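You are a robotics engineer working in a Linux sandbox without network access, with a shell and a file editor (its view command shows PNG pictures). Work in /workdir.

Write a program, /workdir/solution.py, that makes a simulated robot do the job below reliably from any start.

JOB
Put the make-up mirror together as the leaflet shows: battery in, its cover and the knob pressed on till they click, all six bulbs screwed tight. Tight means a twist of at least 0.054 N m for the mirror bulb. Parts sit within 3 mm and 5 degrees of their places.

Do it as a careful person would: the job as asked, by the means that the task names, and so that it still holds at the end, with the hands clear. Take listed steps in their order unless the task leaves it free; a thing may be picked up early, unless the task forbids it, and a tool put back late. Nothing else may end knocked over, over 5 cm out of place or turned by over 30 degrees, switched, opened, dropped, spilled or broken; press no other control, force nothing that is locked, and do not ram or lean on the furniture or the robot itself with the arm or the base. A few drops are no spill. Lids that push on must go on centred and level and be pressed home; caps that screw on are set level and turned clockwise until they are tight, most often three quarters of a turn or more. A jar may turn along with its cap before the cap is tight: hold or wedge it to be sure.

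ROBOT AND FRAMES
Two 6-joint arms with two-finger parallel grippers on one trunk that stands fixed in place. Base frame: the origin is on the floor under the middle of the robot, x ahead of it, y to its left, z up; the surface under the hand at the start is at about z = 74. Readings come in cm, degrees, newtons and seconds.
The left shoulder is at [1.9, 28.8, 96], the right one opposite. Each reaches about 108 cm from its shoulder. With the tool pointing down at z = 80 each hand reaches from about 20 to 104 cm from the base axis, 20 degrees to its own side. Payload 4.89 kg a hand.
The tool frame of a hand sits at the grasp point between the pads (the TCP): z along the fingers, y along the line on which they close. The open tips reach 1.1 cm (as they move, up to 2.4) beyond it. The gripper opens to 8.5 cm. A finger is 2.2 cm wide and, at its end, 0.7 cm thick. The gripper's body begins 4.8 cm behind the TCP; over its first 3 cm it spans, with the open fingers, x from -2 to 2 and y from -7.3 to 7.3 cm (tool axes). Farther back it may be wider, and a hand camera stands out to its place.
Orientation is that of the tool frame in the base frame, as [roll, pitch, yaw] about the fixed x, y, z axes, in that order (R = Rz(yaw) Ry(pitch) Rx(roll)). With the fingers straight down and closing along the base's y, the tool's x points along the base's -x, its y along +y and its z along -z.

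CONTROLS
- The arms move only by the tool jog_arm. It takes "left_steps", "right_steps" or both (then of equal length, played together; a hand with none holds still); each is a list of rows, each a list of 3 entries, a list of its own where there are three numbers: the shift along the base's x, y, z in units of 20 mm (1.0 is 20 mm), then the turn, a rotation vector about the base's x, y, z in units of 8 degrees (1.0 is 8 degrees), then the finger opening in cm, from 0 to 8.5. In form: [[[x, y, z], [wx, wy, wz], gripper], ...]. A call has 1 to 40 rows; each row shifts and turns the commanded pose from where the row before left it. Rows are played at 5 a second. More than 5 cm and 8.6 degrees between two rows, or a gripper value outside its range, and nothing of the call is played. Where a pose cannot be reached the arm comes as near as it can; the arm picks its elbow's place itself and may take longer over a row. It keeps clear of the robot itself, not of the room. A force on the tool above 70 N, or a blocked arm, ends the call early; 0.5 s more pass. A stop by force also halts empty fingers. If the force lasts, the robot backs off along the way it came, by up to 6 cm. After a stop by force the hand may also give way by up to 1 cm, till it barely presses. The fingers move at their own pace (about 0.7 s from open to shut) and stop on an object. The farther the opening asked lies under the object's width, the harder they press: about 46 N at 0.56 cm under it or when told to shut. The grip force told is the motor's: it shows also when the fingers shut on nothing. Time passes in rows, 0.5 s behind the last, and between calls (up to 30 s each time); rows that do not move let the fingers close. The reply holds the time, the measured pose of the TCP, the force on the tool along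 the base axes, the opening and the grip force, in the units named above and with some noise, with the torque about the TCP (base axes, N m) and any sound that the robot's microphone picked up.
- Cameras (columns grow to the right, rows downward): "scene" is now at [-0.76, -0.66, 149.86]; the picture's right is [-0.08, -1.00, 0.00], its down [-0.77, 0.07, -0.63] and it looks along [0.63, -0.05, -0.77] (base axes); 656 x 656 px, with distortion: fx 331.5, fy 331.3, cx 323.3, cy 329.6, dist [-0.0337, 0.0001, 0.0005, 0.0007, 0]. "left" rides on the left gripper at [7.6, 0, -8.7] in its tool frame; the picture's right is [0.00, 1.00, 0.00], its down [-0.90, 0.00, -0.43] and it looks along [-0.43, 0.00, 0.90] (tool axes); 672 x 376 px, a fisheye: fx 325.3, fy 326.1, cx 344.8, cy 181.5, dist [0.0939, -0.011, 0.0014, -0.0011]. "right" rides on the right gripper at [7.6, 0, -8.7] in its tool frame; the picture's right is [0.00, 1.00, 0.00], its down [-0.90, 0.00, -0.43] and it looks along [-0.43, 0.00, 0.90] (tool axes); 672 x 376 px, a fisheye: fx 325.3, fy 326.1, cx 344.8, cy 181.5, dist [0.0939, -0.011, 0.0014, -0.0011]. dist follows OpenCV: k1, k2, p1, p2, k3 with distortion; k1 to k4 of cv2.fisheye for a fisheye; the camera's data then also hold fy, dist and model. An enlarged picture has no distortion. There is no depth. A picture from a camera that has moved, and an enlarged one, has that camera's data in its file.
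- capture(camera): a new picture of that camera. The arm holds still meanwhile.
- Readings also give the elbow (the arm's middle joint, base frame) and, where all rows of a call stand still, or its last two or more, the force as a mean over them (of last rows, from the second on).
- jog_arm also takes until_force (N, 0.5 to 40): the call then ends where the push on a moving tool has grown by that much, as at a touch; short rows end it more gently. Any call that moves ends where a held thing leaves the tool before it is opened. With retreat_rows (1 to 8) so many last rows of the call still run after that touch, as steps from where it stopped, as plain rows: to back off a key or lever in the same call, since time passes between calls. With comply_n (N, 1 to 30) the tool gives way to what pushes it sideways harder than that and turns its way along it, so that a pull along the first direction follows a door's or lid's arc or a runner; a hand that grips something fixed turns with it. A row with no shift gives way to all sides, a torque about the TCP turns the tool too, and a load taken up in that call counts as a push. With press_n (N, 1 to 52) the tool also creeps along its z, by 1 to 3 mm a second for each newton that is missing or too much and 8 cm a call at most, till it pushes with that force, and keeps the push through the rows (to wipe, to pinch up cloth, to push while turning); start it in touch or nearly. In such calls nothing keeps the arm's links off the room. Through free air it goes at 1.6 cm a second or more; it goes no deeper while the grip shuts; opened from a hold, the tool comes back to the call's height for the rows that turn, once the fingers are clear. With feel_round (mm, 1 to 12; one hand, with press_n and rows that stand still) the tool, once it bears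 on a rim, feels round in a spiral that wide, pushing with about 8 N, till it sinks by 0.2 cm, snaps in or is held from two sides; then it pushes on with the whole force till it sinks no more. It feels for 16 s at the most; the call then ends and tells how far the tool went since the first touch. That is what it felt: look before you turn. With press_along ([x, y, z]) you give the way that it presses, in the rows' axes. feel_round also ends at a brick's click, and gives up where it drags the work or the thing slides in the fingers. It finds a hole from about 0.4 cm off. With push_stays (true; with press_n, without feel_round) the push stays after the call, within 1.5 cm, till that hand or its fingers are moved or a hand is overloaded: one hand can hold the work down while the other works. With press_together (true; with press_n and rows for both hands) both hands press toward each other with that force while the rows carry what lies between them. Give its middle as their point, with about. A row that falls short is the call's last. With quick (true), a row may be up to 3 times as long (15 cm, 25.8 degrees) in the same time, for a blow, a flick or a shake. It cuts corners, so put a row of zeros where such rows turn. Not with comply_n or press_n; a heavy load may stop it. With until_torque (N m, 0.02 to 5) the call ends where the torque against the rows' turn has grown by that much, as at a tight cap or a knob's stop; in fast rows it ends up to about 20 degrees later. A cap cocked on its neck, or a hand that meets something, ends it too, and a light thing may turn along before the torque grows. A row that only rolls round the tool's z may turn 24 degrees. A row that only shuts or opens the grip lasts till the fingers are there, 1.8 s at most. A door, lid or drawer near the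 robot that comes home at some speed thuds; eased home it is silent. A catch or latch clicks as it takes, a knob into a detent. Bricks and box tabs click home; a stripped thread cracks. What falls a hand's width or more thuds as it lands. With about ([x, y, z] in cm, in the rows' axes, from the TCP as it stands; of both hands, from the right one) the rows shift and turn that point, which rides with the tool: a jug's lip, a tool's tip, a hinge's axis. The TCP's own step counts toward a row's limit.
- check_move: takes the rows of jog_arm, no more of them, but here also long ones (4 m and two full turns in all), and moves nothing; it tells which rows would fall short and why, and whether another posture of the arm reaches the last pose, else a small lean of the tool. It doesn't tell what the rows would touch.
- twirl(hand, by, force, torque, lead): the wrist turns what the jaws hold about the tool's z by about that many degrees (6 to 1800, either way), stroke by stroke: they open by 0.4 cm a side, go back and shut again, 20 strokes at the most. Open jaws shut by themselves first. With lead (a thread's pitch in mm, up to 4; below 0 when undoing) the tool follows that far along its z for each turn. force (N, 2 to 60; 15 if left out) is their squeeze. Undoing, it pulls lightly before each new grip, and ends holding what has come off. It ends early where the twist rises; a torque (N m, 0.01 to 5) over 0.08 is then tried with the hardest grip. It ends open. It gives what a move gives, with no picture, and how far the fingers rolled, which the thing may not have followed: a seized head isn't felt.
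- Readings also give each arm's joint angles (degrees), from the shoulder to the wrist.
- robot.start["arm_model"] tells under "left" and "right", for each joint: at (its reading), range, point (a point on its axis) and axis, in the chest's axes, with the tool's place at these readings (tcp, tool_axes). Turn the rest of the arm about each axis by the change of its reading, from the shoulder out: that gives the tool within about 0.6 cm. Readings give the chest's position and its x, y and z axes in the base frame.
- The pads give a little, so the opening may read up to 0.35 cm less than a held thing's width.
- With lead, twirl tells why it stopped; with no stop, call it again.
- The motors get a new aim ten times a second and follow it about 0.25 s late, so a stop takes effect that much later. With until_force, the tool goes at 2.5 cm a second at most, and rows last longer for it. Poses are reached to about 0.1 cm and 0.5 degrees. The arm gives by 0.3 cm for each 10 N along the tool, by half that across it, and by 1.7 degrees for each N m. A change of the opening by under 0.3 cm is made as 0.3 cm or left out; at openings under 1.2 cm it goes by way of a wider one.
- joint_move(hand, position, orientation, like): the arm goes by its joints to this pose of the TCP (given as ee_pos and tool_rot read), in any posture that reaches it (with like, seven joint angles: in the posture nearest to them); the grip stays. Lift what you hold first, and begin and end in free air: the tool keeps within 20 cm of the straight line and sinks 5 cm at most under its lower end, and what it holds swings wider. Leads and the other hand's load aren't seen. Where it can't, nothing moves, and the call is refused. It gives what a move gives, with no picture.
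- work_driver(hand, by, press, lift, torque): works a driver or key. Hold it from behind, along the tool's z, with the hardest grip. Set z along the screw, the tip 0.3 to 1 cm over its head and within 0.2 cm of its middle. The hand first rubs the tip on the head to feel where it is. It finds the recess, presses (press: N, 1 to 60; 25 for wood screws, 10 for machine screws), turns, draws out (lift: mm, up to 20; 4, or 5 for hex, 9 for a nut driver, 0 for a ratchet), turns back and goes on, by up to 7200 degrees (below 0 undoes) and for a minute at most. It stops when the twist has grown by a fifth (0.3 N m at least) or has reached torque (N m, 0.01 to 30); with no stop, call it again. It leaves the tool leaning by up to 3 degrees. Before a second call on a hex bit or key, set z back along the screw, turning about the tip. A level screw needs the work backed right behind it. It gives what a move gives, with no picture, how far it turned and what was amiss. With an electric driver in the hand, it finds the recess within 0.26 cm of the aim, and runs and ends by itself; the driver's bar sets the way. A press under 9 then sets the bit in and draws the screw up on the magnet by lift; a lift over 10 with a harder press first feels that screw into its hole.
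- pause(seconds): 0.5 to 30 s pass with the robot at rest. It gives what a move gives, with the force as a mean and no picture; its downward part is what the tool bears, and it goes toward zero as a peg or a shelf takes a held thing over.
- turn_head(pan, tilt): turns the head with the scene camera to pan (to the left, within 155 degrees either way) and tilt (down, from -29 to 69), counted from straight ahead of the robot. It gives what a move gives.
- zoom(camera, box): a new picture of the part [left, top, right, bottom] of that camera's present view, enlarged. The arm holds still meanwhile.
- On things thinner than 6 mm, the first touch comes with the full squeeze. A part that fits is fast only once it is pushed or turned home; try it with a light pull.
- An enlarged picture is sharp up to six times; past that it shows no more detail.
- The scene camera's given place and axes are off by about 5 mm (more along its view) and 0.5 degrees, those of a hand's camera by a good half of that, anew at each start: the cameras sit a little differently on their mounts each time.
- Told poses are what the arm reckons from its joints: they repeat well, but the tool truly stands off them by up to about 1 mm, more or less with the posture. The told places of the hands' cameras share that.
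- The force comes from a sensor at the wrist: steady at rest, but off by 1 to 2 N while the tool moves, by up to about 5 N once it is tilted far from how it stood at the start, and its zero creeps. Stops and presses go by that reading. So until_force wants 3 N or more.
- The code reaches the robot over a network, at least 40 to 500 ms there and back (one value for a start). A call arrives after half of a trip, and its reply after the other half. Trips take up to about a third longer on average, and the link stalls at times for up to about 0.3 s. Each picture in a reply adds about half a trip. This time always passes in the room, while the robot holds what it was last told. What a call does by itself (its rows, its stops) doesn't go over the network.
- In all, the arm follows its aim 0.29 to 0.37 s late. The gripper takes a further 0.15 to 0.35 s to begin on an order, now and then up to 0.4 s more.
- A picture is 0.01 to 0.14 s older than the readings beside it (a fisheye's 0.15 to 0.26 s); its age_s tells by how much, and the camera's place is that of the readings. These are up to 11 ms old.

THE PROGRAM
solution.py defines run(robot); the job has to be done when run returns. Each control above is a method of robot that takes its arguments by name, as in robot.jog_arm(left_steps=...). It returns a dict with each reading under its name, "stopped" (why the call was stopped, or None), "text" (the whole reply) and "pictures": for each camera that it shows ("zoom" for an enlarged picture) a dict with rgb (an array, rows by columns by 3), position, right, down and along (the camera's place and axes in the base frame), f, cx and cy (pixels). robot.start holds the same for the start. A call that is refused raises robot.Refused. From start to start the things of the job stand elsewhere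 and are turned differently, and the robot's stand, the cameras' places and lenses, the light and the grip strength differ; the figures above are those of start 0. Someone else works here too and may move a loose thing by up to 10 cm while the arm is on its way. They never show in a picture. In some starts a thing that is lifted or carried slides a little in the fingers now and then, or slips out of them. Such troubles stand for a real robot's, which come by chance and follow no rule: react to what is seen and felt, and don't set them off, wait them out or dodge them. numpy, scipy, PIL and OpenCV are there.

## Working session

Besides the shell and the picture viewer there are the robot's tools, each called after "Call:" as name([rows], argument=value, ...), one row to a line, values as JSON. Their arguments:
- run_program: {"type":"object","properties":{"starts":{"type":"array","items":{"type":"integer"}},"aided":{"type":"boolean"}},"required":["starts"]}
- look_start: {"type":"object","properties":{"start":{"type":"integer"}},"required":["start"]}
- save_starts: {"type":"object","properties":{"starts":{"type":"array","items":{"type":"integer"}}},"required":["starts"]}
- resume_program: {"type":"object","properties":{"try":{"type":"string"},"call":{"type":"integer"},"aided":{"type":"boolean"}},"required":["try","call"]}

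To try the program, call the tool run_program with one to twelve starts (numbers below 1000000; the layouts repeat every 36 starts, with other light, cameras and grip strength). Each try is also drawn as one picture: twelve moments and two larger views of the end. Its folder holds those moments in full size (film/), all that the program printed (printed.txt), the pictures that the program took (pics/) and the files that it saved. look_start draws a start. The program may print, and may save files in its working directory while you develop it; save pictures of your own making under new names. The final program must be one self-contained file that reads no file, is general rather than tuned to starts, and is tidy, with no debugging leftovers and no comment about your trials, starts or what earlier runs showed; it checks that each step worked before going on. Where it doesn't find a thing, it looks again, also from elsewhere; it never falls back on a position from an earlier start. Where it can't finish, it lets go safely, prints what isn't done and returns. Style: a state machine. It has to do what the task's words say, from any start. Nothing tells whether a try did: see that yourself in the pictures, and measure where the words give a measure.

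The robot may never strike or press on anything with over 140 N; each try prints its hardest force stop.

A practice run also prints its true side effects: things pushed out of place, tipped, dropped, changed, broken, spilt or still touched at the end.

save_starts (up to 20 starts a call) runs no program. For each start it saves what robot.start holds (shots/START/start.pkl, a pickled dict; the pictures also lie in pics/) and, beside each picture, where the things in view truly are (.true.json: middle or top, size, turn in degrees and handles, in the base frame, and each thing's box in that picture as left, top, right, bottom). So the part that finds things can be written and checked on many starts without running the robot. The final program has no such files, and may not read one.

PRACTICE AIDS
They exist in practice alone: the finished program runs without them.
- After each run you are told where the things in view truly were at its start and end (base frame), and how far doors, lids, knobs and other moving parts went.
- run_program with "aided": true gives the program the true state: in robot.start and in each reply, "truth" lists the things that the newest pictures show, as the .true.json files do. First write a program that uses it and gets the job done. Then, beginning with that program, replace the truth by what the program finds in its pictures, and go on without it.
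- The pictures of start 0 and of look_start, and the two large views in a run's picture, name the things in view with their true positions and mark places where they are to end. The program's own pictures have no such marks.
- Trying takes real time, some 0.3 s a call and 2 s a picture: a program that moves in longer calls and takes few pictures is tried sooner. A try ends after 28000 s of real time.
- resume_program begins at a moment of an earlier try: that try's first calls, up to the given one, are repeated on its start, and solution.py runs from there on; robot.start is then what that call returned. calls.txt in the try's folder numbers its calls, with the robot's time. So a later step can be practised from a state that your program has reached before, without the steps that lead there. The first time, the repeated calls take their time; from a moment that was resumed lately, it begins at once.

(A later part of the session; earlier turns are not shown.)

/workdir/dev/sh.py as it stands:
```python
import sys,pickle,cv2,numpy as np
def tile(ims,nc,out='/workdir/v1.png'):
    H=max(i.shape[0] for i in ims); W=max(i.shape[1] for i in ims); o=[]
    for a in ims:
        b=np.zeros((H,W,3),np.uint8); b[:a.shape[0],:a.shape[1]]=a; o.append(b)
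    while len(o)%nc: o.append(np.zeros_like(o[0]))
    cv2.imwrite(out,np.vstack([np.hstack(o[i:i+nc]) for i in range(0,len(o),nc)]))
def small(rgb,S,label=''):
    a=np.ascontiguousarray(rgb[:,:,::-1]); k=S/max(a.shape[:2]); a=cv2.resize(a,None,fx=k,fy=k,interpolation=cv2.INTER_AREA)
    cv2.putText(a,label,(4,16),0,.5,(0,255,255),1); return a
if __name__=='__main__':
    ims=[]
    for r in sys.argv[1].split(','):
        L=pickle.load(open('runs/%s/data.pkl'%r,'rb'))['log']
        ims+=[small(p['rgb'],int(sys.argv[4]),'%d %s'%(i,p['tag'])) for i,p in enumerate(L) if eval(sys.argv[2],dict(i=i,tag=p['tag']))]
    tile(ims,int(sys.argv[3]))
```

```bash
cd /workdir/dev/src; cat f_work.py
```

```text
# ---------------------------------------------------------------- the steps of the job

SURVEY_SPOTS = np.array([(8, -3), (33, 2), (20, 14), (-6, 10), (-14, -10), (20, -14), (44, -10), (42, 22), (-35, 5)])
# How far above its place a part may come to rest and still count as being in it.
ENGAGED = {'battery': 0.45, 'cover': 0.45, 'knob': 0.3, 'bulb': 0.55, 'frame': 1.0}
NUDGES = [(0, 0), (0.17, 0), (-0.17, 0), (0, 0.17), (0, -0.17)]
TIGHT = 0.075           # N m; the job asks for 0.054
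PITCH = 0.3


class Worker:
    """The steps of the job. Each checks its result, and raises a Setback if that is wrong."""

    def __init__(self, robot):
        self.arms, self.scene = Arms(robot), Scene()
        self.hand = HANDS[0]        # the hand at work,
        self.held = None            # the thing in it,
        self.hold = None            # that thing's pose in the tool frame
        self.width = None           # and the width by which it is held
        self.last_seen = None       # where a lost part was last seen
        self.calibrated = []
        self.rng = np.random.default_rng(0)

    # -- moving

    def space(self, hand, more=()):
        carried = self.held if hand == self.hand else None
        load = placed(self.hold, BLOCKS[carried.kind]) if carried else []
        return Space(hand, self.scene.blocks(carried) + list(more), self.arms.joints(OTHER[hand]),
                     self.arms.opening(hand), load)

    def route(self, hand, q):
        """A way to these joint angles; a longer one leads up first and passes over whatever may lie about."""
        start, near, high = self.arms.joints(hand), self.space(hand), self.space(hand, self.scene.clutter())
        if np.isnan(q).any():
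            return None
        if np.abs(q - start).max() > 15 and near.gaps(q)[0] > -0.45:
            ends = [near.way_out(end, high) for end in (start, q)]
            across = None if any(end is None for end in ends) else high.route(*ends)
            if across is not None:
                return [start, *across, q]
        return near.route(start, q)

    def travel(self, hand, q):
        route = self.route(hand, q)
        if route is None:
            raise Setback(f'there is no free way for the {hand} arm')
        self.arms.follow(hand, route, 0.5 if self.held and self.held.kind in ('frame', 'foot') else 1.0)

    def reach(self, tool, sign):
        self.travel(self.hand, backward(self.hand, tool, sign)[0])

    def take_turn(self, hand, park=PARKS[0]):
        """Makes this the hand at work, with the other one parked."""
        if np.abs(self.arms.joints(OTHER[hand]) - park).max() > 5:
            if park is not PARKS[0] or self.route(OTHER[hand], park) is None:
                self.travel(hand, PARKS[0])
            self.travel(OTHER[hand], park)
        self.hand = hand

    # -- looking

    def locate(self):
        """Finds board, foot, frame and leaflet from high above."""
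        for hand in HANDS:
            tool = self.arms.tool(hand)
            self.arms.line(hand, shift(0, 0, max(110 - tool[2, 3], 0)) @ tool, 4)
        views = []
        for change in ([0, 0, 0, 0, 0, 0], [0, 0, 0, 22, 0, 0], [-25, 0, 0, 0, 0, -25], [20, 0, 0, -15, 0, 20]):
            for hand in HANDS:
                self.travel(hand, PARKS[0] + change)
                views.append(self.arms.picture(hand))
            board, quality = find_board(views)
            note('board', quality, board)  # DEV
            if quality > GOOD_FIT:
                self.scene.things = [Thing('board', board), Thing('foot', board @ FOOT_ON_BOARD),
                                     Thing('frame', board @ FRAME_IN_CRADLE),
                                     Thing('leaflet', find_leaflet(views, board)[0])]
                return views
        raise Setback('the parts board was not found')

    def calibrate(self, hand):
        """Learns how the hand's camera is mounted, by turning it round over the board."""
        board, foot, frame = (self.scene.one(kind) for kind in ('board', 'foot', 'frame'))
        self.take_turn(hand)
        space = self.space(hand, self.scene.clutter())
        for spot in [(0, -3), (8, -3), (15, -2), (23, -2), (30, -4)]:
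            q = backward(hand, board.pose @ shift(*spot, 14) @ turn(X, 180), 1.0)[0]
            stations = np.array([[*q[:5], roll] for roll in (-120, 0, 120)])
            if not workable(stations).all() or q[2] < 16 or space.gaps(stations).min() < 1:
                continue
            views = []
            for q in stations:
                self.travel(hand, q)
                views.append(self.arms.picture(hand))
            error, poses, quality = calibrate(views, [foot, board], [foot, frame])
            note('calibrate', hand, quality, step_between(CAMERA, error @ CAMERA), items=[('foot', poses[0])])  # DEV
            if quality > GOOD_FIT:
                self.arms.mount_error[hand] = error
                foot.pose, board.pose = poses
                frame.pose = board.pose @ FRAME_IN_CRADLE
                self.calibrated.append(hand)
                return
        raise Setback(f'the {hand} camera could not be calibrated')

    def look_down_on(self, spot):
        """A picture from above a spot of the board, or None if no hand can get there."""
        ways = list(product((0, 15, 30), range(0, 360, 45)))
        tools = np.array([self.scene.one('board').pose @ shift(*spot, 0) @ turn(Z, heading) @ turn(X, 180 - lean)
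                          @ shift(0, 3, -36) @ inverse(CAMERA) for lean, heading in ways])
        dislike = [lean / 15 + 0.5 * (heading % 180 > 0) for lean, heading in ways]
        options = []
        for hand in HANDS:
            space = Space(hand, self.scene.blocks() + self.scene.clutter(), PARKS[0], 8.5)
            cost, _, q = postures(space, tools[:, None], -1.0)
            cost += dislike + effort(q, self.arms.joints(hand)) + (hand != self.hand)
            options.append((cost.min(), hand, q[cost.argmin()]))
        cost, hand, q = min(options, key=lambda option: option[0])
        if not np.isfinite(cost):
            return None
        self.take_turn(hand)
        self.travel(hand, q)
        if self.arms.jaws[hand] < 8.4:
            self.arms.grip(hand, 8.5)
        return self.arms.picture(hand)

    def spot_of(self, pose):
        return moved(inverse(self.scene.one('board').pose), pose[:3, 3])[:2]

    def missing(self):
        return [kind for kind, count in COUNT.items() if len(self.scene.every(kind)) < count]

    def survey(self):
        """Looks from one spot after the other until all loose parts are known; gives the views."""
        spots = SURVEY_SPOTS
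        if self.last_seen is not None:
            near = self.spot_of(self.last_seen)
            spots = [near, *sorted(spots + self.rng.uniform(-4, 4, spots.shape), key=lambda s: np.hypot(*(s - near)))]
        views = []
        for spot in spots:
            view = self.look_down_on(spot) if self.missing() else None
            if view is None:
                continue
            views.append(view)
            note('survey', spot, view=view)  # DEV
            for kind in self.missing():
                misses = 0
                for point in likely_spots(view, self.scene, kind):
                    thing = recognise(self.arms.enlarged(self.hand, point, 5.5), self.scene, kind, point)
                    misses += thing is None
                    self.scene.things += [thing] if thing else []
                    if kind not in self.missing() or misses == 2:
                        break
        self.last_seen = self.scene.one('foot').pose
        return views

    def find_again(self, thing):
        """Looks for the foot or the frame around where it was."""
        for aside in ((0, 0), (7, -7), (-7, -7)):
            view = self.look_down_on(self.spot_of(thing.pose) + aside)
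            pose, quality = find_moved(view, self.scene, thing) if view else (None, 0)
            note('find again', thing.kind, quality, view=view, items=[(thing.kind, pose)] if view else [])  # DEV
            if quality > GOOD_FIT + 0.1:
                return self.scene.update(thing, pose)
        raise Setback(f'the {thing.kind} was not found')

    def lose(self, thing, why):
        """Forgets where a thing is, so that it is looked for again."""
        if thing is self.held:
            self.scene.update(thing, self.arms.tool(self.hand) @ self.hold)
            self.held = None
        self.last_seen, thing.lost, thing.place = thing.pose, True, None
        if thing.kind in COUNT:
            self.scene.things.remove(thing)
        return Setback(f'the {thing.kind} {why}')

    def look_again_at(self, thing):
        """Measures a thing from close by."""
        blockers = self.scene.blockers(thing)
        if thing.kind in ('frame', 'foot'):
            view = self.arms.picture(self.hand)
            doubt = (0.4, 0.4, 0, 0, 0, 1.5) if is_level(thing.pose) else (0.4, 0.4, 0.3, 1.5, 1.5, 1.5)
            pose, quality = fit([view], SHAPE[thing.kind], thing.pose, doubt, blockers)
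        else:
            view = self.arms.enlarged(self.hand, thing.pose[:3, 3], 6.0)
            if thing.place is None:
                pose, quality = fit_resting(view, self.scene, thing.kind, thing.pose, blockers)
            else:
                pose, quality = fit([view], SHAPE[thing.kind], thing.pose, (0.15, 0.15, 0.02, 1, 1, 0), blockers)
        note('again', thing.kind, quality, step_between(thing.pose, pose), view=view, items=[(thing.kind, pose)])  # DEV
        if quality < GOOD_FIT or (thing.place is not None and distance(pose, thing.pose) > 0.6):
            raise self.lose(thing, 'is not where it was')
        self.scene.update(thing, pose)

    def look_at_held(self, view):
        """Measures how the held thing sits between the pads, be it as it was taken or after a slide."""
        kind, tool = self.held.kind, self.arms.tool(self.hand)
        about = tool @ shift(*self.hold[:3, 3]) if kind in COUNT else tool
        doubt = (0.15, 0.03, 0.1, 3, 4, 3) if kind == 'bulb' else (0.15, 0.03, 0.02, 0.1, 0.2, 0.3)
        slide = np.array([0.55, 0, 0.45, 0, 10, 0])
        pose, quality = fit([view], SHAPE[kind], tool @ self.hold, doubt, about=about)
        slid, slid_quality = fit([view], SHAPE[kind], tool @ self.hold, doubt + slide, about=about)
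        note('held', kind, quality, slid_quality, step_between(self.hold, inverse(tool) @ pose), step_between(self.hold, inverse(tool) @ slid), view=view, items=[(kind, pose), (kind, slid)])  # DEV
        if slid_quality > quality + (0.08 if kind in SIZE else 0):
            pose, quality = slid, slid_quality
        if quality < 0.3:
            raise Setback(f'the {kind} cannot be made out between the fingers')
        self.hold = inverse(tool) @ pose

    def look_at_goal(self, goal):
        """Measures the held thing, and under it the thing that is to take it."""
        held, base = self.held, goal.base
        view = (self.arms.enlarged(self.hand, goal.pose[:3, 3], 9) if held.kind in COUNT
                else self.arms.picture(self.hand))
        self.look_at_held(view)
        if goal.place is None:
            return
        blockers = self.scene.blockers(base, held) + [(view.tool @ self.hold, SHAPE[held.kind])]
        seen, quality = fit([view], SHAPE[base.kind], base.pose, (0.25, 0.25, 0, 0, 0, 0.6), blockers,
                            shift(*goal.pose[:3, 3]))
        note('base', base.kind, quality, step_between(base.pose, seen), view=view, items=[(base.kind, seen)])  # DEV
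        if quality > GOOD_FIT:
            self.scene.update(base, seen)
        elif held.kind in SIZE:
            base.lost = True
            raise Setback('the foot is not where it was')

    # -- taking and putting

    def check_hold(self):
        if abs(self.arms.opening(self.hand) - self.width) > 0.6:
            raise self.lose(self.held, 'is no longer held')

    def take(self, thing, plan):
        """Looks at the thing from close by, grips it and lifts it."""
        arms, hand, grasp = self.arms, plan.hand, plan.grasp
        self.take_turn(hand, plan.park)
        if arms.jaws[hand] > opening_for(grasp.width):
            arms.grip(hand, opening_for(grasp.width))
        self.reach(thing.pose @ grasp.look, plan.sign)
        arms.grip(hand, opening_for(grasp.width))
        self.look_again_at(thing)
        space = Space(hand, self.scene.blocks(thing), plan.park, opening_for(grasp.width))
        if space.rate(pick_stations(thing.pose, [grasp]), plan.sign, SLACK)[0][0] < 0:
            raise Setback(f'the {thing.kind} lies differently from what was planned for')
        tool = thing.pose @ grasp.tool
        arms.settle(hand, tool @ shift(0, 0, -2.5), 0.1)
        if arms.line(hand, tool, 0.3, 1, until_force=6):
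            arms.line(hand, arms.tool(hand) @ shift(0, 0, -3), 0.7, 1)
            raise self.lose(thing, 'lies differently: the fingers met something')
        arms.settle(hand, tool, 0.08)
        arms.grip(hand, grasp.width - 0.4 if thing.kind == 'bulb' else 0)
        note('gripped', thing.kind, arms.opening(hand), arms.now[hand + '_gripper_force'], arms.force(hand))  # DEV
        self.held, self.width, thing.place = thing, grasp.width, None
        self.hold = inverse(arms.tool(hand)) @ thing.pose
        self.hold[1, 3] = inverse(grasp.tool)[1, 3]
        self.check_hold()
        arms.line(hand, shift(0, 0, LIFT) @ arms.tool(hand), 0.5, 1)
        self.check_hold()
        if thing.kind not in COUNT:
            self.look_at_held(arms.picture(hand))

    def placing(self, goals):
        """The goal that the hand can best bring its thing to as it is held, and the wrist's sign; or None."""
        space = Space(self.hand, self.scene.blocks(self.held), self.arms.joints(OTHER[self.hand]),
                      opening_for(self.width))
        cost, sign, q = postures(space, put_stations(goals, inverse(self.hold)), SLACK)
        cost += [goal.dislike for goal in goals] + effort(q, self.arms.joints(self.hand))
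        return (goals[cost.argmin()], sign[cost.argmin()]) if np.isfinite(cost.min()) else None

    def put(self, goals):
        """Carries the held thing to one of the goals, lines it up by sight and lets go of it there."""
        thing, nudges, choice = self.held, list(NUDGES), None
        for _ in range(len(NUDGES) + 4):
            choice = (choice and self.placing([choice[0]])) or self.placing(goals)
            if not choice or not nudges:
                break
            goal, sign = choice
            self.reach(self.tool_over(goal, goal.hover), sign)
            self.check_hold()
            self.look_at_goal(goal)
            off = step_between(self.arms.tool(self.hand), self.tool_over(goal, goal.hover))
            if np.abs(off / [1, 1, 1, 6, 6, 6]).max() < 0.5 and self.lower(goal, nudges.pop(0)):
                return self.let_go(goal)
        raise Setback(f'the {thing.kind} could not be brought into its place')

    def tool_over(self, goal, height):
        return shift(0, 0, height) @ goal.pose @ inverse(self.hold)

    def lower(self, goal, nudge):
        """Lowers the held thing until it bears; if it has not gone into its place, lifts it again and says so."""
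        arms, hand, kind = self.arms, self.hand, self.held.kind
        across = unit(arms.tool(hand)[:3, 1] * (1, 1, 0))
        aside = shift(*(nudge[0] * np.cross(across, Z) + nudge[1] * across))

        def above():
            return arms.tool(hand)[2, 3] - self.tool_over(goal, 0)[2, 3]

        arms.settle(hand, aside @ self.tool_over(goal, goal.hover - 0.6), 0.04)
        arms.sounds.clear()
        note('above', arms.force(hand), items=[(kind, arms.tool(hand) @ self.hold)])  # DEV
        arms.line(hand, aside @ self.tool_over(goal, -0.12 if goal.place else -0.6), 0.15, 1, until_force=5)
        note('lowered', above(), arms.force(hand), arms.sounds, items=[(kind, arms.tool(hand) @ self.hold)])  # DEV
        if goal.place == 'seat' and above() > ENGAGED[kind]:
            arms.play(hand, [], 2, press_n=8, press_along=[0, 0, -1], feel_round=3)
            note('felt', above(), step_between(self.tool_over(goal, 0), arms.tool(hand)), arms.force(hand), arms.sounds, arms.now['text'][:300], items=[(kind, arms.tool(hand) @ self.hold)])  # DEV
            arms.play(hand, (0, 0, 0.2, 0, 0, 0), 1)
        self.check_hold()
        if goal.place is None or above() < ENGAGED[kind]:
            return True
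        arms.line(hand, shift(0, 0, goal.hover - above()) @ arms.tool(hand), 0.5, 1)
        return False

    def let_go(self, goal):
        arms, hand, thing = self.arms, self.hand, self.held
        self.held, thing.place = None, goal.place
        self.scene.update(thing, goal.base.pose @ SEAT['frame'] if (thing.kind, goal.place) == ('frame', 'seat')
                          else goal.pose)
        arms.grip(hand, opening_for(self.width))
        arms.line(hand, arms.tool(hand) @ shift(0, 0, -3.5), 0.5, 1)
        note('let go', arms.force(hand), arms.sounds, items=[(thing.kind, thing.pose)])  # DEV
        if goal.place is not None:
            self.check_place(thing)

    def check_place(self, thing):
        """Makes sure by sight that a thing sits where it was put."""
        view = (self.arms.enlarged(self.hand, thing.pose[:3, 3], 6) if thing.kind in COUNT
                else self.arms.picture(self.hand))
        about = thing.pose @ shift(0, -11.5 * (thing.kind == 'frame'), 0)
        pose, quality = fit([view], SHAPE[thing.kind], thing.pose, (0.2, 0.2, 0.2, 2, 2, 2),
                            self.scene.blockers(thing), about)
        off = distance(about, pose @ inverse(thing.pose) @ about)
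        note('placed', thing.kind, quality, off, step_between(thing.pose, pose), view=view, items=[(thing.kind, pose)])  # DEV
        if quality < 0.35 or off > 0.6:
            raise self.lose(thing, 'did not stay in its place')

    def press(self, thing):
        """Presses a part down with the shut fingertips until it clicks."""
        arms, hand, top = self.arms, self.hand, thing.pose @ shift(0, 0, SIZE[thing.kind][2] / 2)
        ways = list(product((0, 12, -12, 25, -25), range(0, 360, 30)))
        tools = np.array([top @ turn(Z, heading) @ turn(X, 180) @ turn(Y, tilt)
                          @ shift(0.9 * np.sign(tilt), 0, -tip_reach(0)) for tilt, heading in ways])
        stations = np.stack([shift(0, 0, height) @ tools for height in (0.0, 2.0)], 1)
        options = []
        for hand in HANDS:
            cost, sign, q = postures(Space(hand, self.scene.blocks(thing), PARKS[0], 0), stations)
            cost += [abs(tilt) / 8 for tilt, _ in ways] + 2 * effort(q, arms.joints(hand))
            options.append((cost.min(), hand, sign[cost.argmin()], *stations[cost.argmin()]))
        cost, hand, sign, touching, hovering = min(options, key=lambda option: option[0])
        if not np.isfinite(cost):
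            raise Setback(f'the {thing.kind} cannot be reached to press it')
        self.take_turn(hand)
        arms.line(hand, shift(0, 0, 1.5) @ arms.tool(hand))
        arms.grip(hand, 0)
        self.reach(hovering, sign)
        arms.settle(hand, hovering, 0.08)
        arms.line(hand, shift(0, 0, -0.3) @ touching, 0.2, until_force=5)
        note('touch', step_between(touching, arms.tool(hand)), arms.force(hand), arms.sounds)  # DEV
        for force in (14, 23, 32, 41, 48, 52):
            arms.play(hand, [], 6, press_n=force, press_along=[0, 0, -1])
            note('press', force, step_between(touching, arms.tool(hand)), arms.force(hand), arms.sounds)  # DEV
            if arms.clicked():
                break
        arms.settle(hand, hovering, 0.3)
        if not arms.clicked():
            raise self.lose(thing, 'did not click')
        thing.fast = True

    # -- screwing

    def look_at_socket(self, index):
        """Measures the standing frame, above all around one socket, and the bulb in the hand."""
        frame, tool = self.scene.one('frame'), self.arms.tool(self.hand)
        mouth = frame.pose @ shift(*SOCKETS[index], SOCKET_MOUTH)
        views = [self.arms.picture(self.hand), self.arms.enlarged(self.hand, moved(mouth, (0, 0, 2)), 4.5)]
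        blockers = self.scene.blockers(frame, self.held)
        if self.held:
            self.look_at_held(views[1])
            blockers.append((tool @ self.hold, SHAPE['bulb']))
        seen, quality = fit(views, SHAPE['frame'], frame.pose, (0.3, 0.1, 0.3, 0.6, 1.0, 0.4), blockers, mouth)
        note('socket', index, quality, step_between(mouth, seen @ inverse(frame.pose) @ mouth), view=views[0], items=[('frame', seen)])  # DEV
        note('', view=views[1], items=[('frame', seen)])  # DEV
        if quality < GOOD_FIT:
            raise Setback('the frame is not where it was')
        self.scene.update(frame, seen)
        return views[1]

    def start_thread(self, index, first=None):
        """Sets the held bulb into a socket, turns it as far as the wrist goes and lets go of it."""
        arms, hand, bulb, frame = self.arms, self.hand, self.held, self.scene.one('frame')
        stroke = self.scene.stroke(frame.pose, index, hand, arms.joints(OTHER[hand]), inverse(self.hold), bulb, SLACK)
        note('stroke', stroke.sign, stroke.start, stroke.length)  # DEV

        def tool_at(depth, angle=0.0):
            return in_socket(frame.pose, index, depth) @ turn(Z, -stroke.start - angle) @ inverse(self.hold)

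        def st(tag):  # DEV
            ax = -frame.pose[:3, 2]  # DEV
            note(tag, np.array(arms.now[hand + '_mean force']) @ frame.pose[:3, :3], arms.twist(hand), arms.opening(hand), arms.sounds, 'tip', moved(inverse(in_socket(frame.pose, index, 0)) @ arms.tool(hand) @ self.hold, (0, 0, 0)), items=[('bulb', arms.tool(hand) @ self.hold), ('frame', frame.pose)])  # DEV

        self.reach(tool_at(-1.5), stroke.sign)
        self.check_hold()
        for _ in range(3):
            before = arms.tool(hand)
            self.look_at_socket(index)
            arms.settle(hand, tool_at(-0.7), 0.04)
            if np.linalg.norm(np.cross(arms.tool(hand)[:3, 3] - before[:3, 3], frame.pose[:3, 2])) < 0.25:
                break
        axis = -frame.pose[:3, 2]
        arms.play(hand, [], 4); st('hover')
        arms.play(hand, [(*axis * 0.15, 0, 0, 0)] * 4, 4); st('in')
        for _ in range(4):  # DEV
            arms.play(hand, [(*axis * 0.15, 0, 0, 0)], 4); st('in')
        poses = np.array([tool_at(0.5 + PITCH * a / 360, a) for a in np.arange(0, (first or stroke.length) + 1, 7.5)])
        steps = step_between(poses[:-1], poses[1:])
        for part in np.array_split(steps, max(len(steps) // 6, 1)):
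            arms.play(hand, part, 4); st('turned')
        note('', view=arms.enlarged(hand, moved(arms.tool(hand), (0, 0, 2)), 4.5))  # DEV
        bulb.pose, bulb.place, self.held = arms.tool(hand) @ self.hold, ('socket', index), None
        arms.grip(hand, opening_for(3.4)); st('open')
        note('', view=arms.enlarged(hand, moved(arms.tool(hand), (0, 0, 2)), 4.5))  # DEV
        arms.line(hand, arms.tool(hand) @ shift(0, 0, -4), 0.7, 1)

    def tighten(self, index, plan):
        arms, hand, frame, bulb = self.arms, plan.hand, self.scene.one('frame'), self.scene.at(('socket', index))

        def tool_at(depth):
            return in_socket(frame.pose, index, depth) @ turn(Z, -plan.start - (plan.length - 90) / 2) @ AXIAL_GRASP

        self.reach(tool_at(-3.5), plan.sign)
        self.look_at_socket(index)
        arms.settle(hand, tool_at(-2.0), 0.05)
        arms.line(hand, tool_at(0.5), 0.4, 1)
        arms.settle(hand, tool_at(0.5), 0.04)
        for by in (45, 90, 135, 360, 360, 360, 360):
            q = arms.joints(hand)
            reply = arms.call('twirl', hand=hand, by=by, force=10, torque=TIGHT, lead=PITCH * 10)
            note('twirl', by, reply['stopped'], arms.joints(hand) - q, arms.sounds, moved(inverse(in_socket(frame.pose, index, 0) @ shift(*AXIAL_GRASP[:3, 3])), arms.tool(hand)[:3, 3]), items=[('bulb', in_socket(frame.pose, index, 0)), ('frame', frame.pose)])  # DEV
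            if reply['stopped']:
                break
        note(reply['text'].replace('\n', '|'), view=arms.enlarged(hand, moved(arms.tool(hand), (0, 0, 2)), 4.5))  # DEV
        arms.jaws[hand] = 3.4 + JAW_PLAY
        arms.line(hand, arms.tool(hand) @ shift(0, 0, -4), 0.7, 1)
        bulb.pose, bulb.fast = in_socket(frame.pose, index), True
```

```bash
cd /workdir; ls runs; cat runs/015*/notes.txt | cut -c1-260 | head -90; cat dev/x0.py dev/x1.py | head -80
```

```text
002_start0
003_start0
004_start2
005_start2
006_start2
007_start12
008_start13
009_start0
009_start13
010_start1
010_start11
010_start12
010_start16
010_start2
010_start3
010_start4
010_start5
010_start6
010_start9
011_start9
012_start9
013_start9
014_start9
015_start9
016_start9
381 c181 screwing Stroke(hand='left', park=array([-20., -24.,  82.,  64.,  90., -20.]), sign=-1.0, start=np.float64(285.0), length=np.float64(330.0))
381 c181 lean 7.00
393 c185 again bulb 0.72 [-0.04 0.07 0.00 -0.03 -0.12 0.00] |bul err [-0.03 0.06 -0.02] tilt 0/0 #0
400 c188 gripped bulb 3.35 17.90 [-0.20 1.00 0.80]
402 c189 stroke -1.00 345.00 285.00
412 c193 held bulb 0.63 0.61 [-0.02 -0.01 -0.07 1.07 0.46 -0.19] [0.19 -0.02 -0.31 1.50 -15.71 -0.13] |bul err [-0.06 -0.01 -0.03] tilt 89/88 |bul err [-0.30 -0.02 -0.03] tilt 89/96 #1
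412 c193 socket 0 0.66 [0.01 0.06 -0.03 -0.01 -0.32 -0.02] |fra err [0.00 -0.03 -0.02] tilt 90/90 #2
412 c193  |fra err [0.00 -0.03 -0.02] tilt 90/90 #3
416 c195 hover [-4.60 2.25 1.08] 0.12 3.35 [] tip [-0.02 -0.01 0.67] |bul err [-0.02 -0.01 0.04] tilt 90/90 |fra err [0.00 -0.03 -0.02] tilt 90/90
418 c196 in [-4.89 1.41 1.37] 0.11 3.35 [] tip [-0.01 -0.00 0.03] |bul err [-0.08 -0.02 0.05] tilt 90/90 |fra err [0.00 -0.03 -0.02] tilt 90/90
420 c197 in [-4.74 1.60 1.20] 0.12 3.35 [] tip [0.02 0.02 -0.04] |bul err [-0.11 -0.05 0.07] tilt 90/90 |fra err [0.00 -0.03 -0.02] tilt 90/90
422 c198 in [-4.82 2.35 1.13] 0.11 3.35 [] tip [-0.03 0.01 -0.25] |bul err [-0.10 -0.00 -0.03] tilt 90/90 |fra err [0.00 -0.03 -0.02] tilt 90/90
424 c199 in [-5.44 3.55 1.49] 0.12 3.35 [] tip [0.00 0.01 -0.35] |bul err [0.00 -0.03 -0.03] tilt 90/90 |fra err [0.00 -0.03 -0.02] tilt 90/90
426 c200 in [-7.82 7.88 4.62] 0.10 3.35 [] tip [-0.02 0.02 -0.39] |bul err [-0.06 -0.01 -0.03] tilt 90/90 |fra err [0.00 -0.03 -0.02] tilt 90/90
429 c201 turned [-6.99 6.35 3.75] 0.09 3.35 [] tip [-0.06 0.03 -0.56] |bul err [-0.09 0.02 -0.02] tilt 90/90 |fra err [0.00 -0.03 -0.02] tilt 90/90
432 c202 turned [-6.37 6.68 3.53] 0.07 3.35 [] tip [-0.04 0.04 -0.59] |bul err [-0.06 0.01 -0.00] tilt 90/90 |fra err [-0.10 -0.03 -0.02] tilt 90/90
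434 c203 turned [-6.01 7.78 3.52] 0.07 3.35 [] tip [-0.09 -0.01 -0.60] |bul err [-0.05 -0.04 0.04] tilt 90/90 |fra err [-0.10 -0.13 -0.02] tilt 90/90
437 c204 turned [-5.68 7.29 3.74] 0.06 3.35 [] tip [-0.07 0.06 -0.68] |bul err [-0.07 -0.06 0.01] tilt 90/90 |fra err [-0.10 -0.13 -0.02] tilt 90/90
440 c205 turned [-5.60 6.72 4.30] 0.10 3.35 [] tip [-0.04 0.06 -0.72] |bul err [-0.03 -0.09 0.02] tilt 90/90 |fra err [-0.20 -0.13 -0.02] tilt 90/90
443 c206 turned [-7.48 6.51 4.28] 0.10 3.35 [] tip [-0.05 0.07 -0.80] |bul err [-0.05 -0.08 0.03] tilt 89/90 |fra err [-0.20 -0.13 -0.02] tilt 89/90
443 c207  #4
445 c208 open [-5.36 2.08 1.09] 0.12 4.91 [] tip [-0.04 0.08 -0.79] |bul err [0.04 0.11 0.04] tilt 90/90 |fra err [-0.10 0.07 -0.02] tilt 90/90
445 c209  #5
456 c213 socket 0 0.71 [-0.00 -0.11 -0.07 0.04 0.25 -0.05] |fra err [-0.08 -0.05 -0.11] tilt 90/90 #6
456 c213  |fra err [-0.08 -0.05 -0.11] tilt 90/90 #7
472 c220 twirl 45 None [0.00 0.10 0.00 0.30 -0.10 -45.10] [] [-0.01 -0.02 -0.54] |bul err [-0.75 -0.14 -0.11] tilt 90/90 |fra err [-0.08 -0.05 -0.11] tilt 90/90
480 c221 twirl 90 None [-0.60 -0.40 0.20 0.00 0.80 -90.10] [] [-0.15 0.18 -0.59] |bul err [-0.85 -0.04 -0.11] tilt 90/90 |fra err [-0.08 -0.05 -0.11] tilt 90/90
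498 c222 twirl 135 None [0.30 0.10 -0.30 -0.60 -0.40 -14.20] [] [-0.05 0.10 -0.69] |bul err [-0.95 -0.14 -0.11] tilt 90/90 |fra err [0.02 -0.15 -0.11] tilt 90/90
537 c223 twirl 360 the twist at the wrist rose to the torque asked for [0.30 -0.40 -0.60 -1.30 -0.70 76.10] [] [-0.10 0.15 -0.88] |bul err [-1.25 -0.14 -0.11] tilt 90/90 |fra err [-0.08 -0.15 -0.11] tilt 90/90
537 c224 clock: 537.1|left_ee_pos: [52.83, 25.56, 87.14]|left_tool_rot: [-91.2, -61.6, -88.5]|left_ft_force: [-0.7, 4.0, 2.3]|left_mean force: [-0.86, 4.26, 2.34]|left_wrist_torque: [0.09, 0.23, -0.42]|left_opening: 4.88|left_gripper_force: 0.0|left_joint angl
539 c225 screwing Stroke(hand='left', park=array([-20., -24.,  82.,  64.,  90., -20.]), sign=-1.0, start=np.float64(285.0), length=np.float64(330.0))
539 c225 lean 7.00
549 c228 again bulb 0.77 [0.04 -0.06 0.00 0.07 -0.02 0.00] |bul err [-0.04 0.07 -0.02] tilt 0/0 #9
556 c231 gripped bulb 3.35 18.30 [0.70 0.60 0.70]
558 c232 stroke 1.00 0.00 315.00
564 c235 held bulb 0.59 0.30 [-0.17 0.05 -0.04 0.30 -0.03 -0.23] [-0.52 -0.00 1.09 -0.88 -9.38 -0.10] |bul err [-0.05 0.04 -0.15] tilt 90/90 |bul err [1.02 0.38 -0.67] tilt 90/81 #10
564 c235 socket 5 0.71 [-0.14 0.05 0.03 0.11 -0.11 -0.30] |fra err [-0.16 -0.08 -0.06] tilt 90/90 #11
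564 c235  |fra err [-0.16 -0.08 -0.06] tilt 90/90 #12
569 c238 hover [-4.04 2.53 0.94] 0.06 3.35 [] tip [-0.04 -0.01 0.70] |bul err [-0.12 -0.04 -0.20] tilt 90/90 |fra err [-0.16 -0.08 -0.06] tilt 90/90
572 c239 in [-3.83 2.45 0.84] 0.06 3.35 [] tip [-0.01 -0.02 0.09] |bul err [-0.01 0.03 -0.21] tilt 90/90 |fra err [-0.16 -0.08 -0.06] tilt 90/90
574 c240 in [-3.99 2.30 0.74] 0.06 3.35 [] tip [0.02 -0.02 -0.06] |bul err [-0.06 0.00 -0.21] tilt 90/90 |fra err [-0.16 -0.08 -0.06] tilt 90/90
575 c241 in [-3.41 2.88 0.72] 0.07 3.35 [] tip [0.01 -0.01 -0.20] |bul err [-0.12 0.01 -0.20] tilt 90/90 |fra err [-0.16 -0.08 -0.06] tilt 90/90
577 c242 in [-3.64 2.63 0.84] 0.08 3.35 [] tip [0.04 0.00 -0.30] |bul err [-0.02 -0.03 -0.19] tilt 90/90 |fra err [-0.16 -0.08 -0.06] tilt 90/90
579 c243 in [-3.57 2.24 0.33] 0.07 3.35 [] tip [-0.02 -0.00 -0.53] |bul err [-0.09 0.03 -0.09] tilt 89/90 |fra err [-0.06 0.02 -0.06] tilt 90/90
582 c244 turned [-4.68 2.73 1.07] 0.08 3.35 [] tip [0.03 -0.03 -0.53] |bul err [-0.09 0.09 -0.02] tilt 90/90 |fra err [-0.06 0.12 -0.06] tilt 90/90
585 c245 turned [-3.64 7.46 2.94] 0.11 3.35 [] tip [-0.04 0.11 -0.60] |bul err [-0.12 0.16 0.12] tilt 90/90 |fra err [-0.06 0.02 -0.06] tilt 90/90
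585 c246  #13
587 c247 open [-4.52 2.52 1.61] 0.09 4.91 [] tip [-0.05 0.11 -0.58] |bul err [-0.24 0.07 0.02] tilt 90/90 |fra err [-0.16 0.02 -0.06] tilt 90/90
587 c248  #14
601 c253 socket 5 0.83 [0.15 -0.06 0.01 -0.04 0.20 1.00] |fra err [-0.18 -0.03 -0.06] tilt 90/89 #15
601 c253  |fra err [-0.18 -0.03 -0.06] tilt 90/89 #16
619 c261 twirl 45 None [0.10 0.30 -0.10 0.20 -0.50 -45.20] [] [-0.02 0.05 -0.50] |bul err [-0.67 -0.09 -0.07] tilt 90/89 |fra err [-0.08 -0.03 -0.06] tilt 90/89
627 c262 twirl 90 None [-0.10 0.00 0.10 0.40 0.10 -90.20] [] [-0.04 0.09 -0.58] |bul err [-0.77 -0.09 -0.07] tilt 90/89 |fra err [-0.08 -0.03 -0.06] tilt 90/89
645 c263 twirl 135 None [0.00 0.10 -0.20 -0.10 0.00 -13.90] [] [-0.02 0.08 -0.67] |bul err [-0.87 -0.09 -0.07] tilt 90/89 |fra err [-0.08 -0.03 -0.06] tilt 90/89
675 c264 twirl 360 None [-0.30 0.20 -0.50 -0.70 0.30 0.60] [] [0.03 0.08 -0.96] |bul err [-1.17 0.01 -0.07] tilt 90/89 |fra err [-0.18 -0.03 -0.06] tilt 90/89
702 c265 twirl 360 the twist at the wrist rose to the torque asked for [-0.30 -0.20 0.40 0.80 0.70 46.80] [] [-0.07 0.13 -1.06] |bul err [-1.17 -0.19 -0.07] tilt 90/89 |fra err [-0.08 -0.13 -0.06] tilt 90/89
702 c266 clock: 702.4|left_ee_pos: [52.98, 10.27, 102.76]|left_tool_rot: [-89.7, -33.4, -89.8]|left_ft_force: [-0.7, 4.3, 2.5]|left_mean force: [-0.59, 4.17, 2.46]|left_wrist_torque: [0.09, 0.28, -0.48]|left_opening: 4.95|left_gripper_force: 0.1|left_joint ang
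704 c267 end cpu 5
np.set_printoptions(precision=2,suppress=True)
def down(az): return frame(-UP,dirn(az))
def bestdown(b,h,p,azs):
    c=[(abs(ik(h,p,down(a),False)[5]),a) for a in azs if okq(ik(h,p,down(a),False))]
    return min(c)[1]
def tr(b,name):
    return [(t['centre'],t['yaw'],t['tilt']) for t in b.truth if t['name']==name]
def grip(b,h,g):
    b.g[h]=g; b.call('jog_arm',**{h+'_steps':[[[0,0,0],[0,0,0],g]]*3}); b.show(h,'grip')
def still(b,h,n,**k):
    r=b.call('jog_arm',**{h+'_steps':[[[0,0,0],[0,0,0],b.g[h]]]*n},**k); b.show(h,'still %s'%k); return r
def run(robot):
    note.start(robot); w=Worker(robot); note.worker=w; note.restore(w); sc=w.scene; A=w.arms; h='left'
    def tw():
        v=[]
        for _ in range(4): A.play(h,[],2); v.append(A.twist(h))
        return np.mean(v)
    try:
        A.jaws[h]=4.9
        r=A.call('twirl',hand=h,by=90,force=10,torque=.075,lead=3); note(r['text'].split('\n')[-6:], [k for k in r if not k.startswith(('left','right'))], A.joints(h))
        note([t for t in note.last if 'bulb' in t['name']][:1])
        fr=sc.one('frame'); T=in_socket(fr.pose,0)@AXIAL_GRASP; ax=-fr.pose[:3,2]
        base=tw(); note('base',base)
        A.grip(h,3.0); q0=A.joints(h)[5]
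        for i in range(16):
            note('%.1f %.3f'%(A.joints(h)[5]-q0,tw()-base),A.sounds); A.play(h,(0,0,0,*ax*3))
            if A.sounds: break
        A.grip(h,4.9); A.line(h,A.tool(h)@shift(0,0,-12),1.5,1)
        for start,by in ((0,100),(0,120),(0,130),(0,180),(0,250),(120,150),(120,240),(-100,60),(-100,100),(150,100)):
            q=A.joints(h); A.follow(h,[q,np.r_[q[:5],start]]); t=A.now['clock']
            r=A.call('twirl',hand=h,by=by,force=10,torque=.075); note(start,by,'->',A.joints(h)[5],A.now['clock']-t,r['stopped'],[l for l in r['text'].split('\n') if 'roll' in l])
    except Setback as e: note('SETBACK',e)
    finally: note.end()
```

```bash
cd /workdir; cat runs/016*/notes.txt | cut -c1-330 | head -30; cat dev/src_v1/g_job.py | head -150; cat dev/lib.py
```

```text
550 c225 ['right_elbow: [-10.0, -35.49, 134.81]', 'chest position: [0.0, 0.01, 96.03]', 'chest axes: [[1.0, 0.0, 0.0], [0.0, 1.0, 0.0], [0.0, 0.0, 1.0]]', 'fingers rolled: 0.0', 'strokes: 2', 'stopped: the twist at the wrist rose to the torque asked for'] ['stopped', 'text', 'clock', 'chest position', 'chest axes', 'fingers roll
550 c225 [{'name': 'mirror bulb', 'centre': [54.4, 25.6, 87.1], 'size': [3.4, 3.4, 5.5], 'yaw': -90.0, 'tilt': 90, 'foot_top_z': [84.7, 89.5]}]
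554 c229 base 0.10
562 c234 0.0 -0.003 []
567 c239 -2.6 -0.111 []
573 c244 -5.8 -0.085 []
579 c249 -8.5 -0.258 []
585 c254 -11.5 -0.218 []
591 c259 -14.5 -0.145 []
596 c264 -17.4 -0.140 []
602 c269 -20.4 -0.254 []
608 c274 -23.3 -0.204 []
614 c279 -26.2 -0.338 []
620 c284 -29.3 -0.279 []
625 c289 -32.1 -0.300 []
631 c294 -35.5 -0.258 []
637 c299 -38.6 -0.102 []
643 c304 -41.7 -0.172 []
648 c309 -44.2 -0.165 []
661 c314 0 100 -> 0.00 2.90 the jaws are shut, and hold nothing ['fingers rolled: 0.0']
667 c316 0 120 -> 0.00 2.90 the jaws are shut, and hold nothing ['fingers rolled: 0.0']
672 c318 0 130 -> 0.00 3.20 the jaws are shut, and hold nothing ['fingers rolled: 0.0']
676 c320 0 180 -> 0.00 2.90 the jaws are shut, and hold nothing ['fingers rolled: 0.0']
681 c322 0 250 -> 0.00 2.90 the jaws are shut, and hold nothing ['fingers rolled: 0.0']
689 c324 120 150 -> 119.90 2.90 the jaws are shut, and hold nothing ['fingers rolled: 0.0']
693 c326 120 240 -> 119.90 2.90 the jaws are shut, and hold nothing ['fingers rolled: 0.0']
704 c328 -100 60 -> -99.60 2.90 the jaws are shut, and hold nothing ['fingers rolled: 0.0']
709 c330 -100 100 -> -100.10 2.90 the jaws are shut, and hold nothing ['fingers rolled: 0.0']
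720 c332 150 100 -> 150.10 2.90 the jaws are shut, and hold nothing ['fingers rolled: 0.0']
720 c332 end cpu 1


# ---------------------------------------------------------------- the state machine

def run(robot):
    note.start(robot)  # DEV
    w = Worker(robot); note.worker = w
    sc = w.scene
    try:
        views = w.locate()
        for hand in HANDS[::-1]:
            w.calibrate(hand)
        more = w.survey()
        for view in views:
            view.correct(w.arms.mount_error[view.hand])
        sc.one('leaflet').pose, q = find_leaflet(views + more, sc.one('board').pose)
        note('things', q, items=[(t.kind, t.pose) for t in sc.things[1:]])
        for kind in ('battery', 'cover', 'knob'):
            thing = sc.one(kind)
            w.move(thing, sc.transfer(thing, sc.seat_goals(thing)))
            if kind != 'battery':
                w.press(thing)
        for _ in range(2):
            plans = [(sc.transfer(b, sc.ring_goals(sc.free_rings())), b) for b in sc.every('bulb') if b.place is None]
            plan, bulb = min((p for p in plans if p[0]), key=lambda p: p[0].cost)
            w.move(bulb, plan)
        frame = sc.one('frame')
        w.move(frame, sc.transfer(frame, sc.seat_goals(frame)))
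        for index in (0, 5):
            plan = sc.screwing(frame.pose, index)
            note('screwing', plan)
            bulb = [b for b in sc.every('bulb') if b.place and b.place[0] == 'ring'][0]
            t = sc.transfer(bulb, sc.ring_goals([bulb.place[1]]), [plan.hand], parks=[plan.park])
            w.take(bulb, t)
            w.screw_in(index, plan)
    except Setback as why:
        note('SETBACK', why)
    finally:
        note.end()
import sys,time,pickle,glob,os; sys.path.insert(0,'/workdir/dev')
for f in sorted(glob.glob('/workdir/dev/src/*.py'))+['/workdir/dev/truthscene.py','/workdir/dev/note.py']: exec(compile(open(f).read(),f,'exec'))
from sh import tile,small
np.set_printoptions(precision=2,suppress=True,linewidth=200)
RUNS=sorted(glob.glob('/workdir/runs/009_*')+glob.glob('/workdir/runs/010_*'),key=lambda r:int(r.split('start')[1]))
def load(r):
    D=pickle.load(open(r+'/data.pkl','rb')); return D['log'],scene_from_truth(D['truth'])
def mk(p,err=np.eye(4)): return View(p,p['hand'],p['tool'],p['opening'],err)
def draw(view,items,k=2,blockers=(),crop=None,label=''):
    a=cv2.resize(view.picture['rgb'][:,:,::-1],None,fx=k,fy=k,interpolation=cv2.INTER_CUBIC); allp=[]
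    a=(255*(a/255.)**.8).astype(np.uint8)
    for shape,pose in items:
        o=Outline(view,shape,pose,blockers,500); allp.append(o.pixels)
        for u in o.pixels: cv2.circle(a,tuple(int(round(v)) for v in (u+.5)*k-.5),1 if k>2 else 0,(0,0,255),-1)
    if crop:
        P=np.vstack(allp)*k
        if len(P):
            c=(P.min(0)+P.max(0))/2; x,y=np.clip(c-crop/2,0,np.maximum(np.array(a.shape[1::-1])-crop,0)).astype(int); a=a[y:y+crop,x:x+crop].copy()
        else: a=a[:crop,:crop].copy()
    cv2.putText(a,label,(4,16),0,.5,(0,255,255),1)
    return a

def loadlog(r):
    L=pickle.load(open(glob.glob('/workdir/runs/%s*/log.pkl'%r)[0] if '/' not in r else r,'rb'))
    for p in L: p['rgb']=cv2.imdecode(p['rgb'],1)
    return L
def mkv(p): return View(p,p['hand'],p['tool'],p['opening'],p['mount'])
def scene_of(p):
    sc=Scene(); sc.things=[Thing(*t) for t in p['things']]; return sc
```

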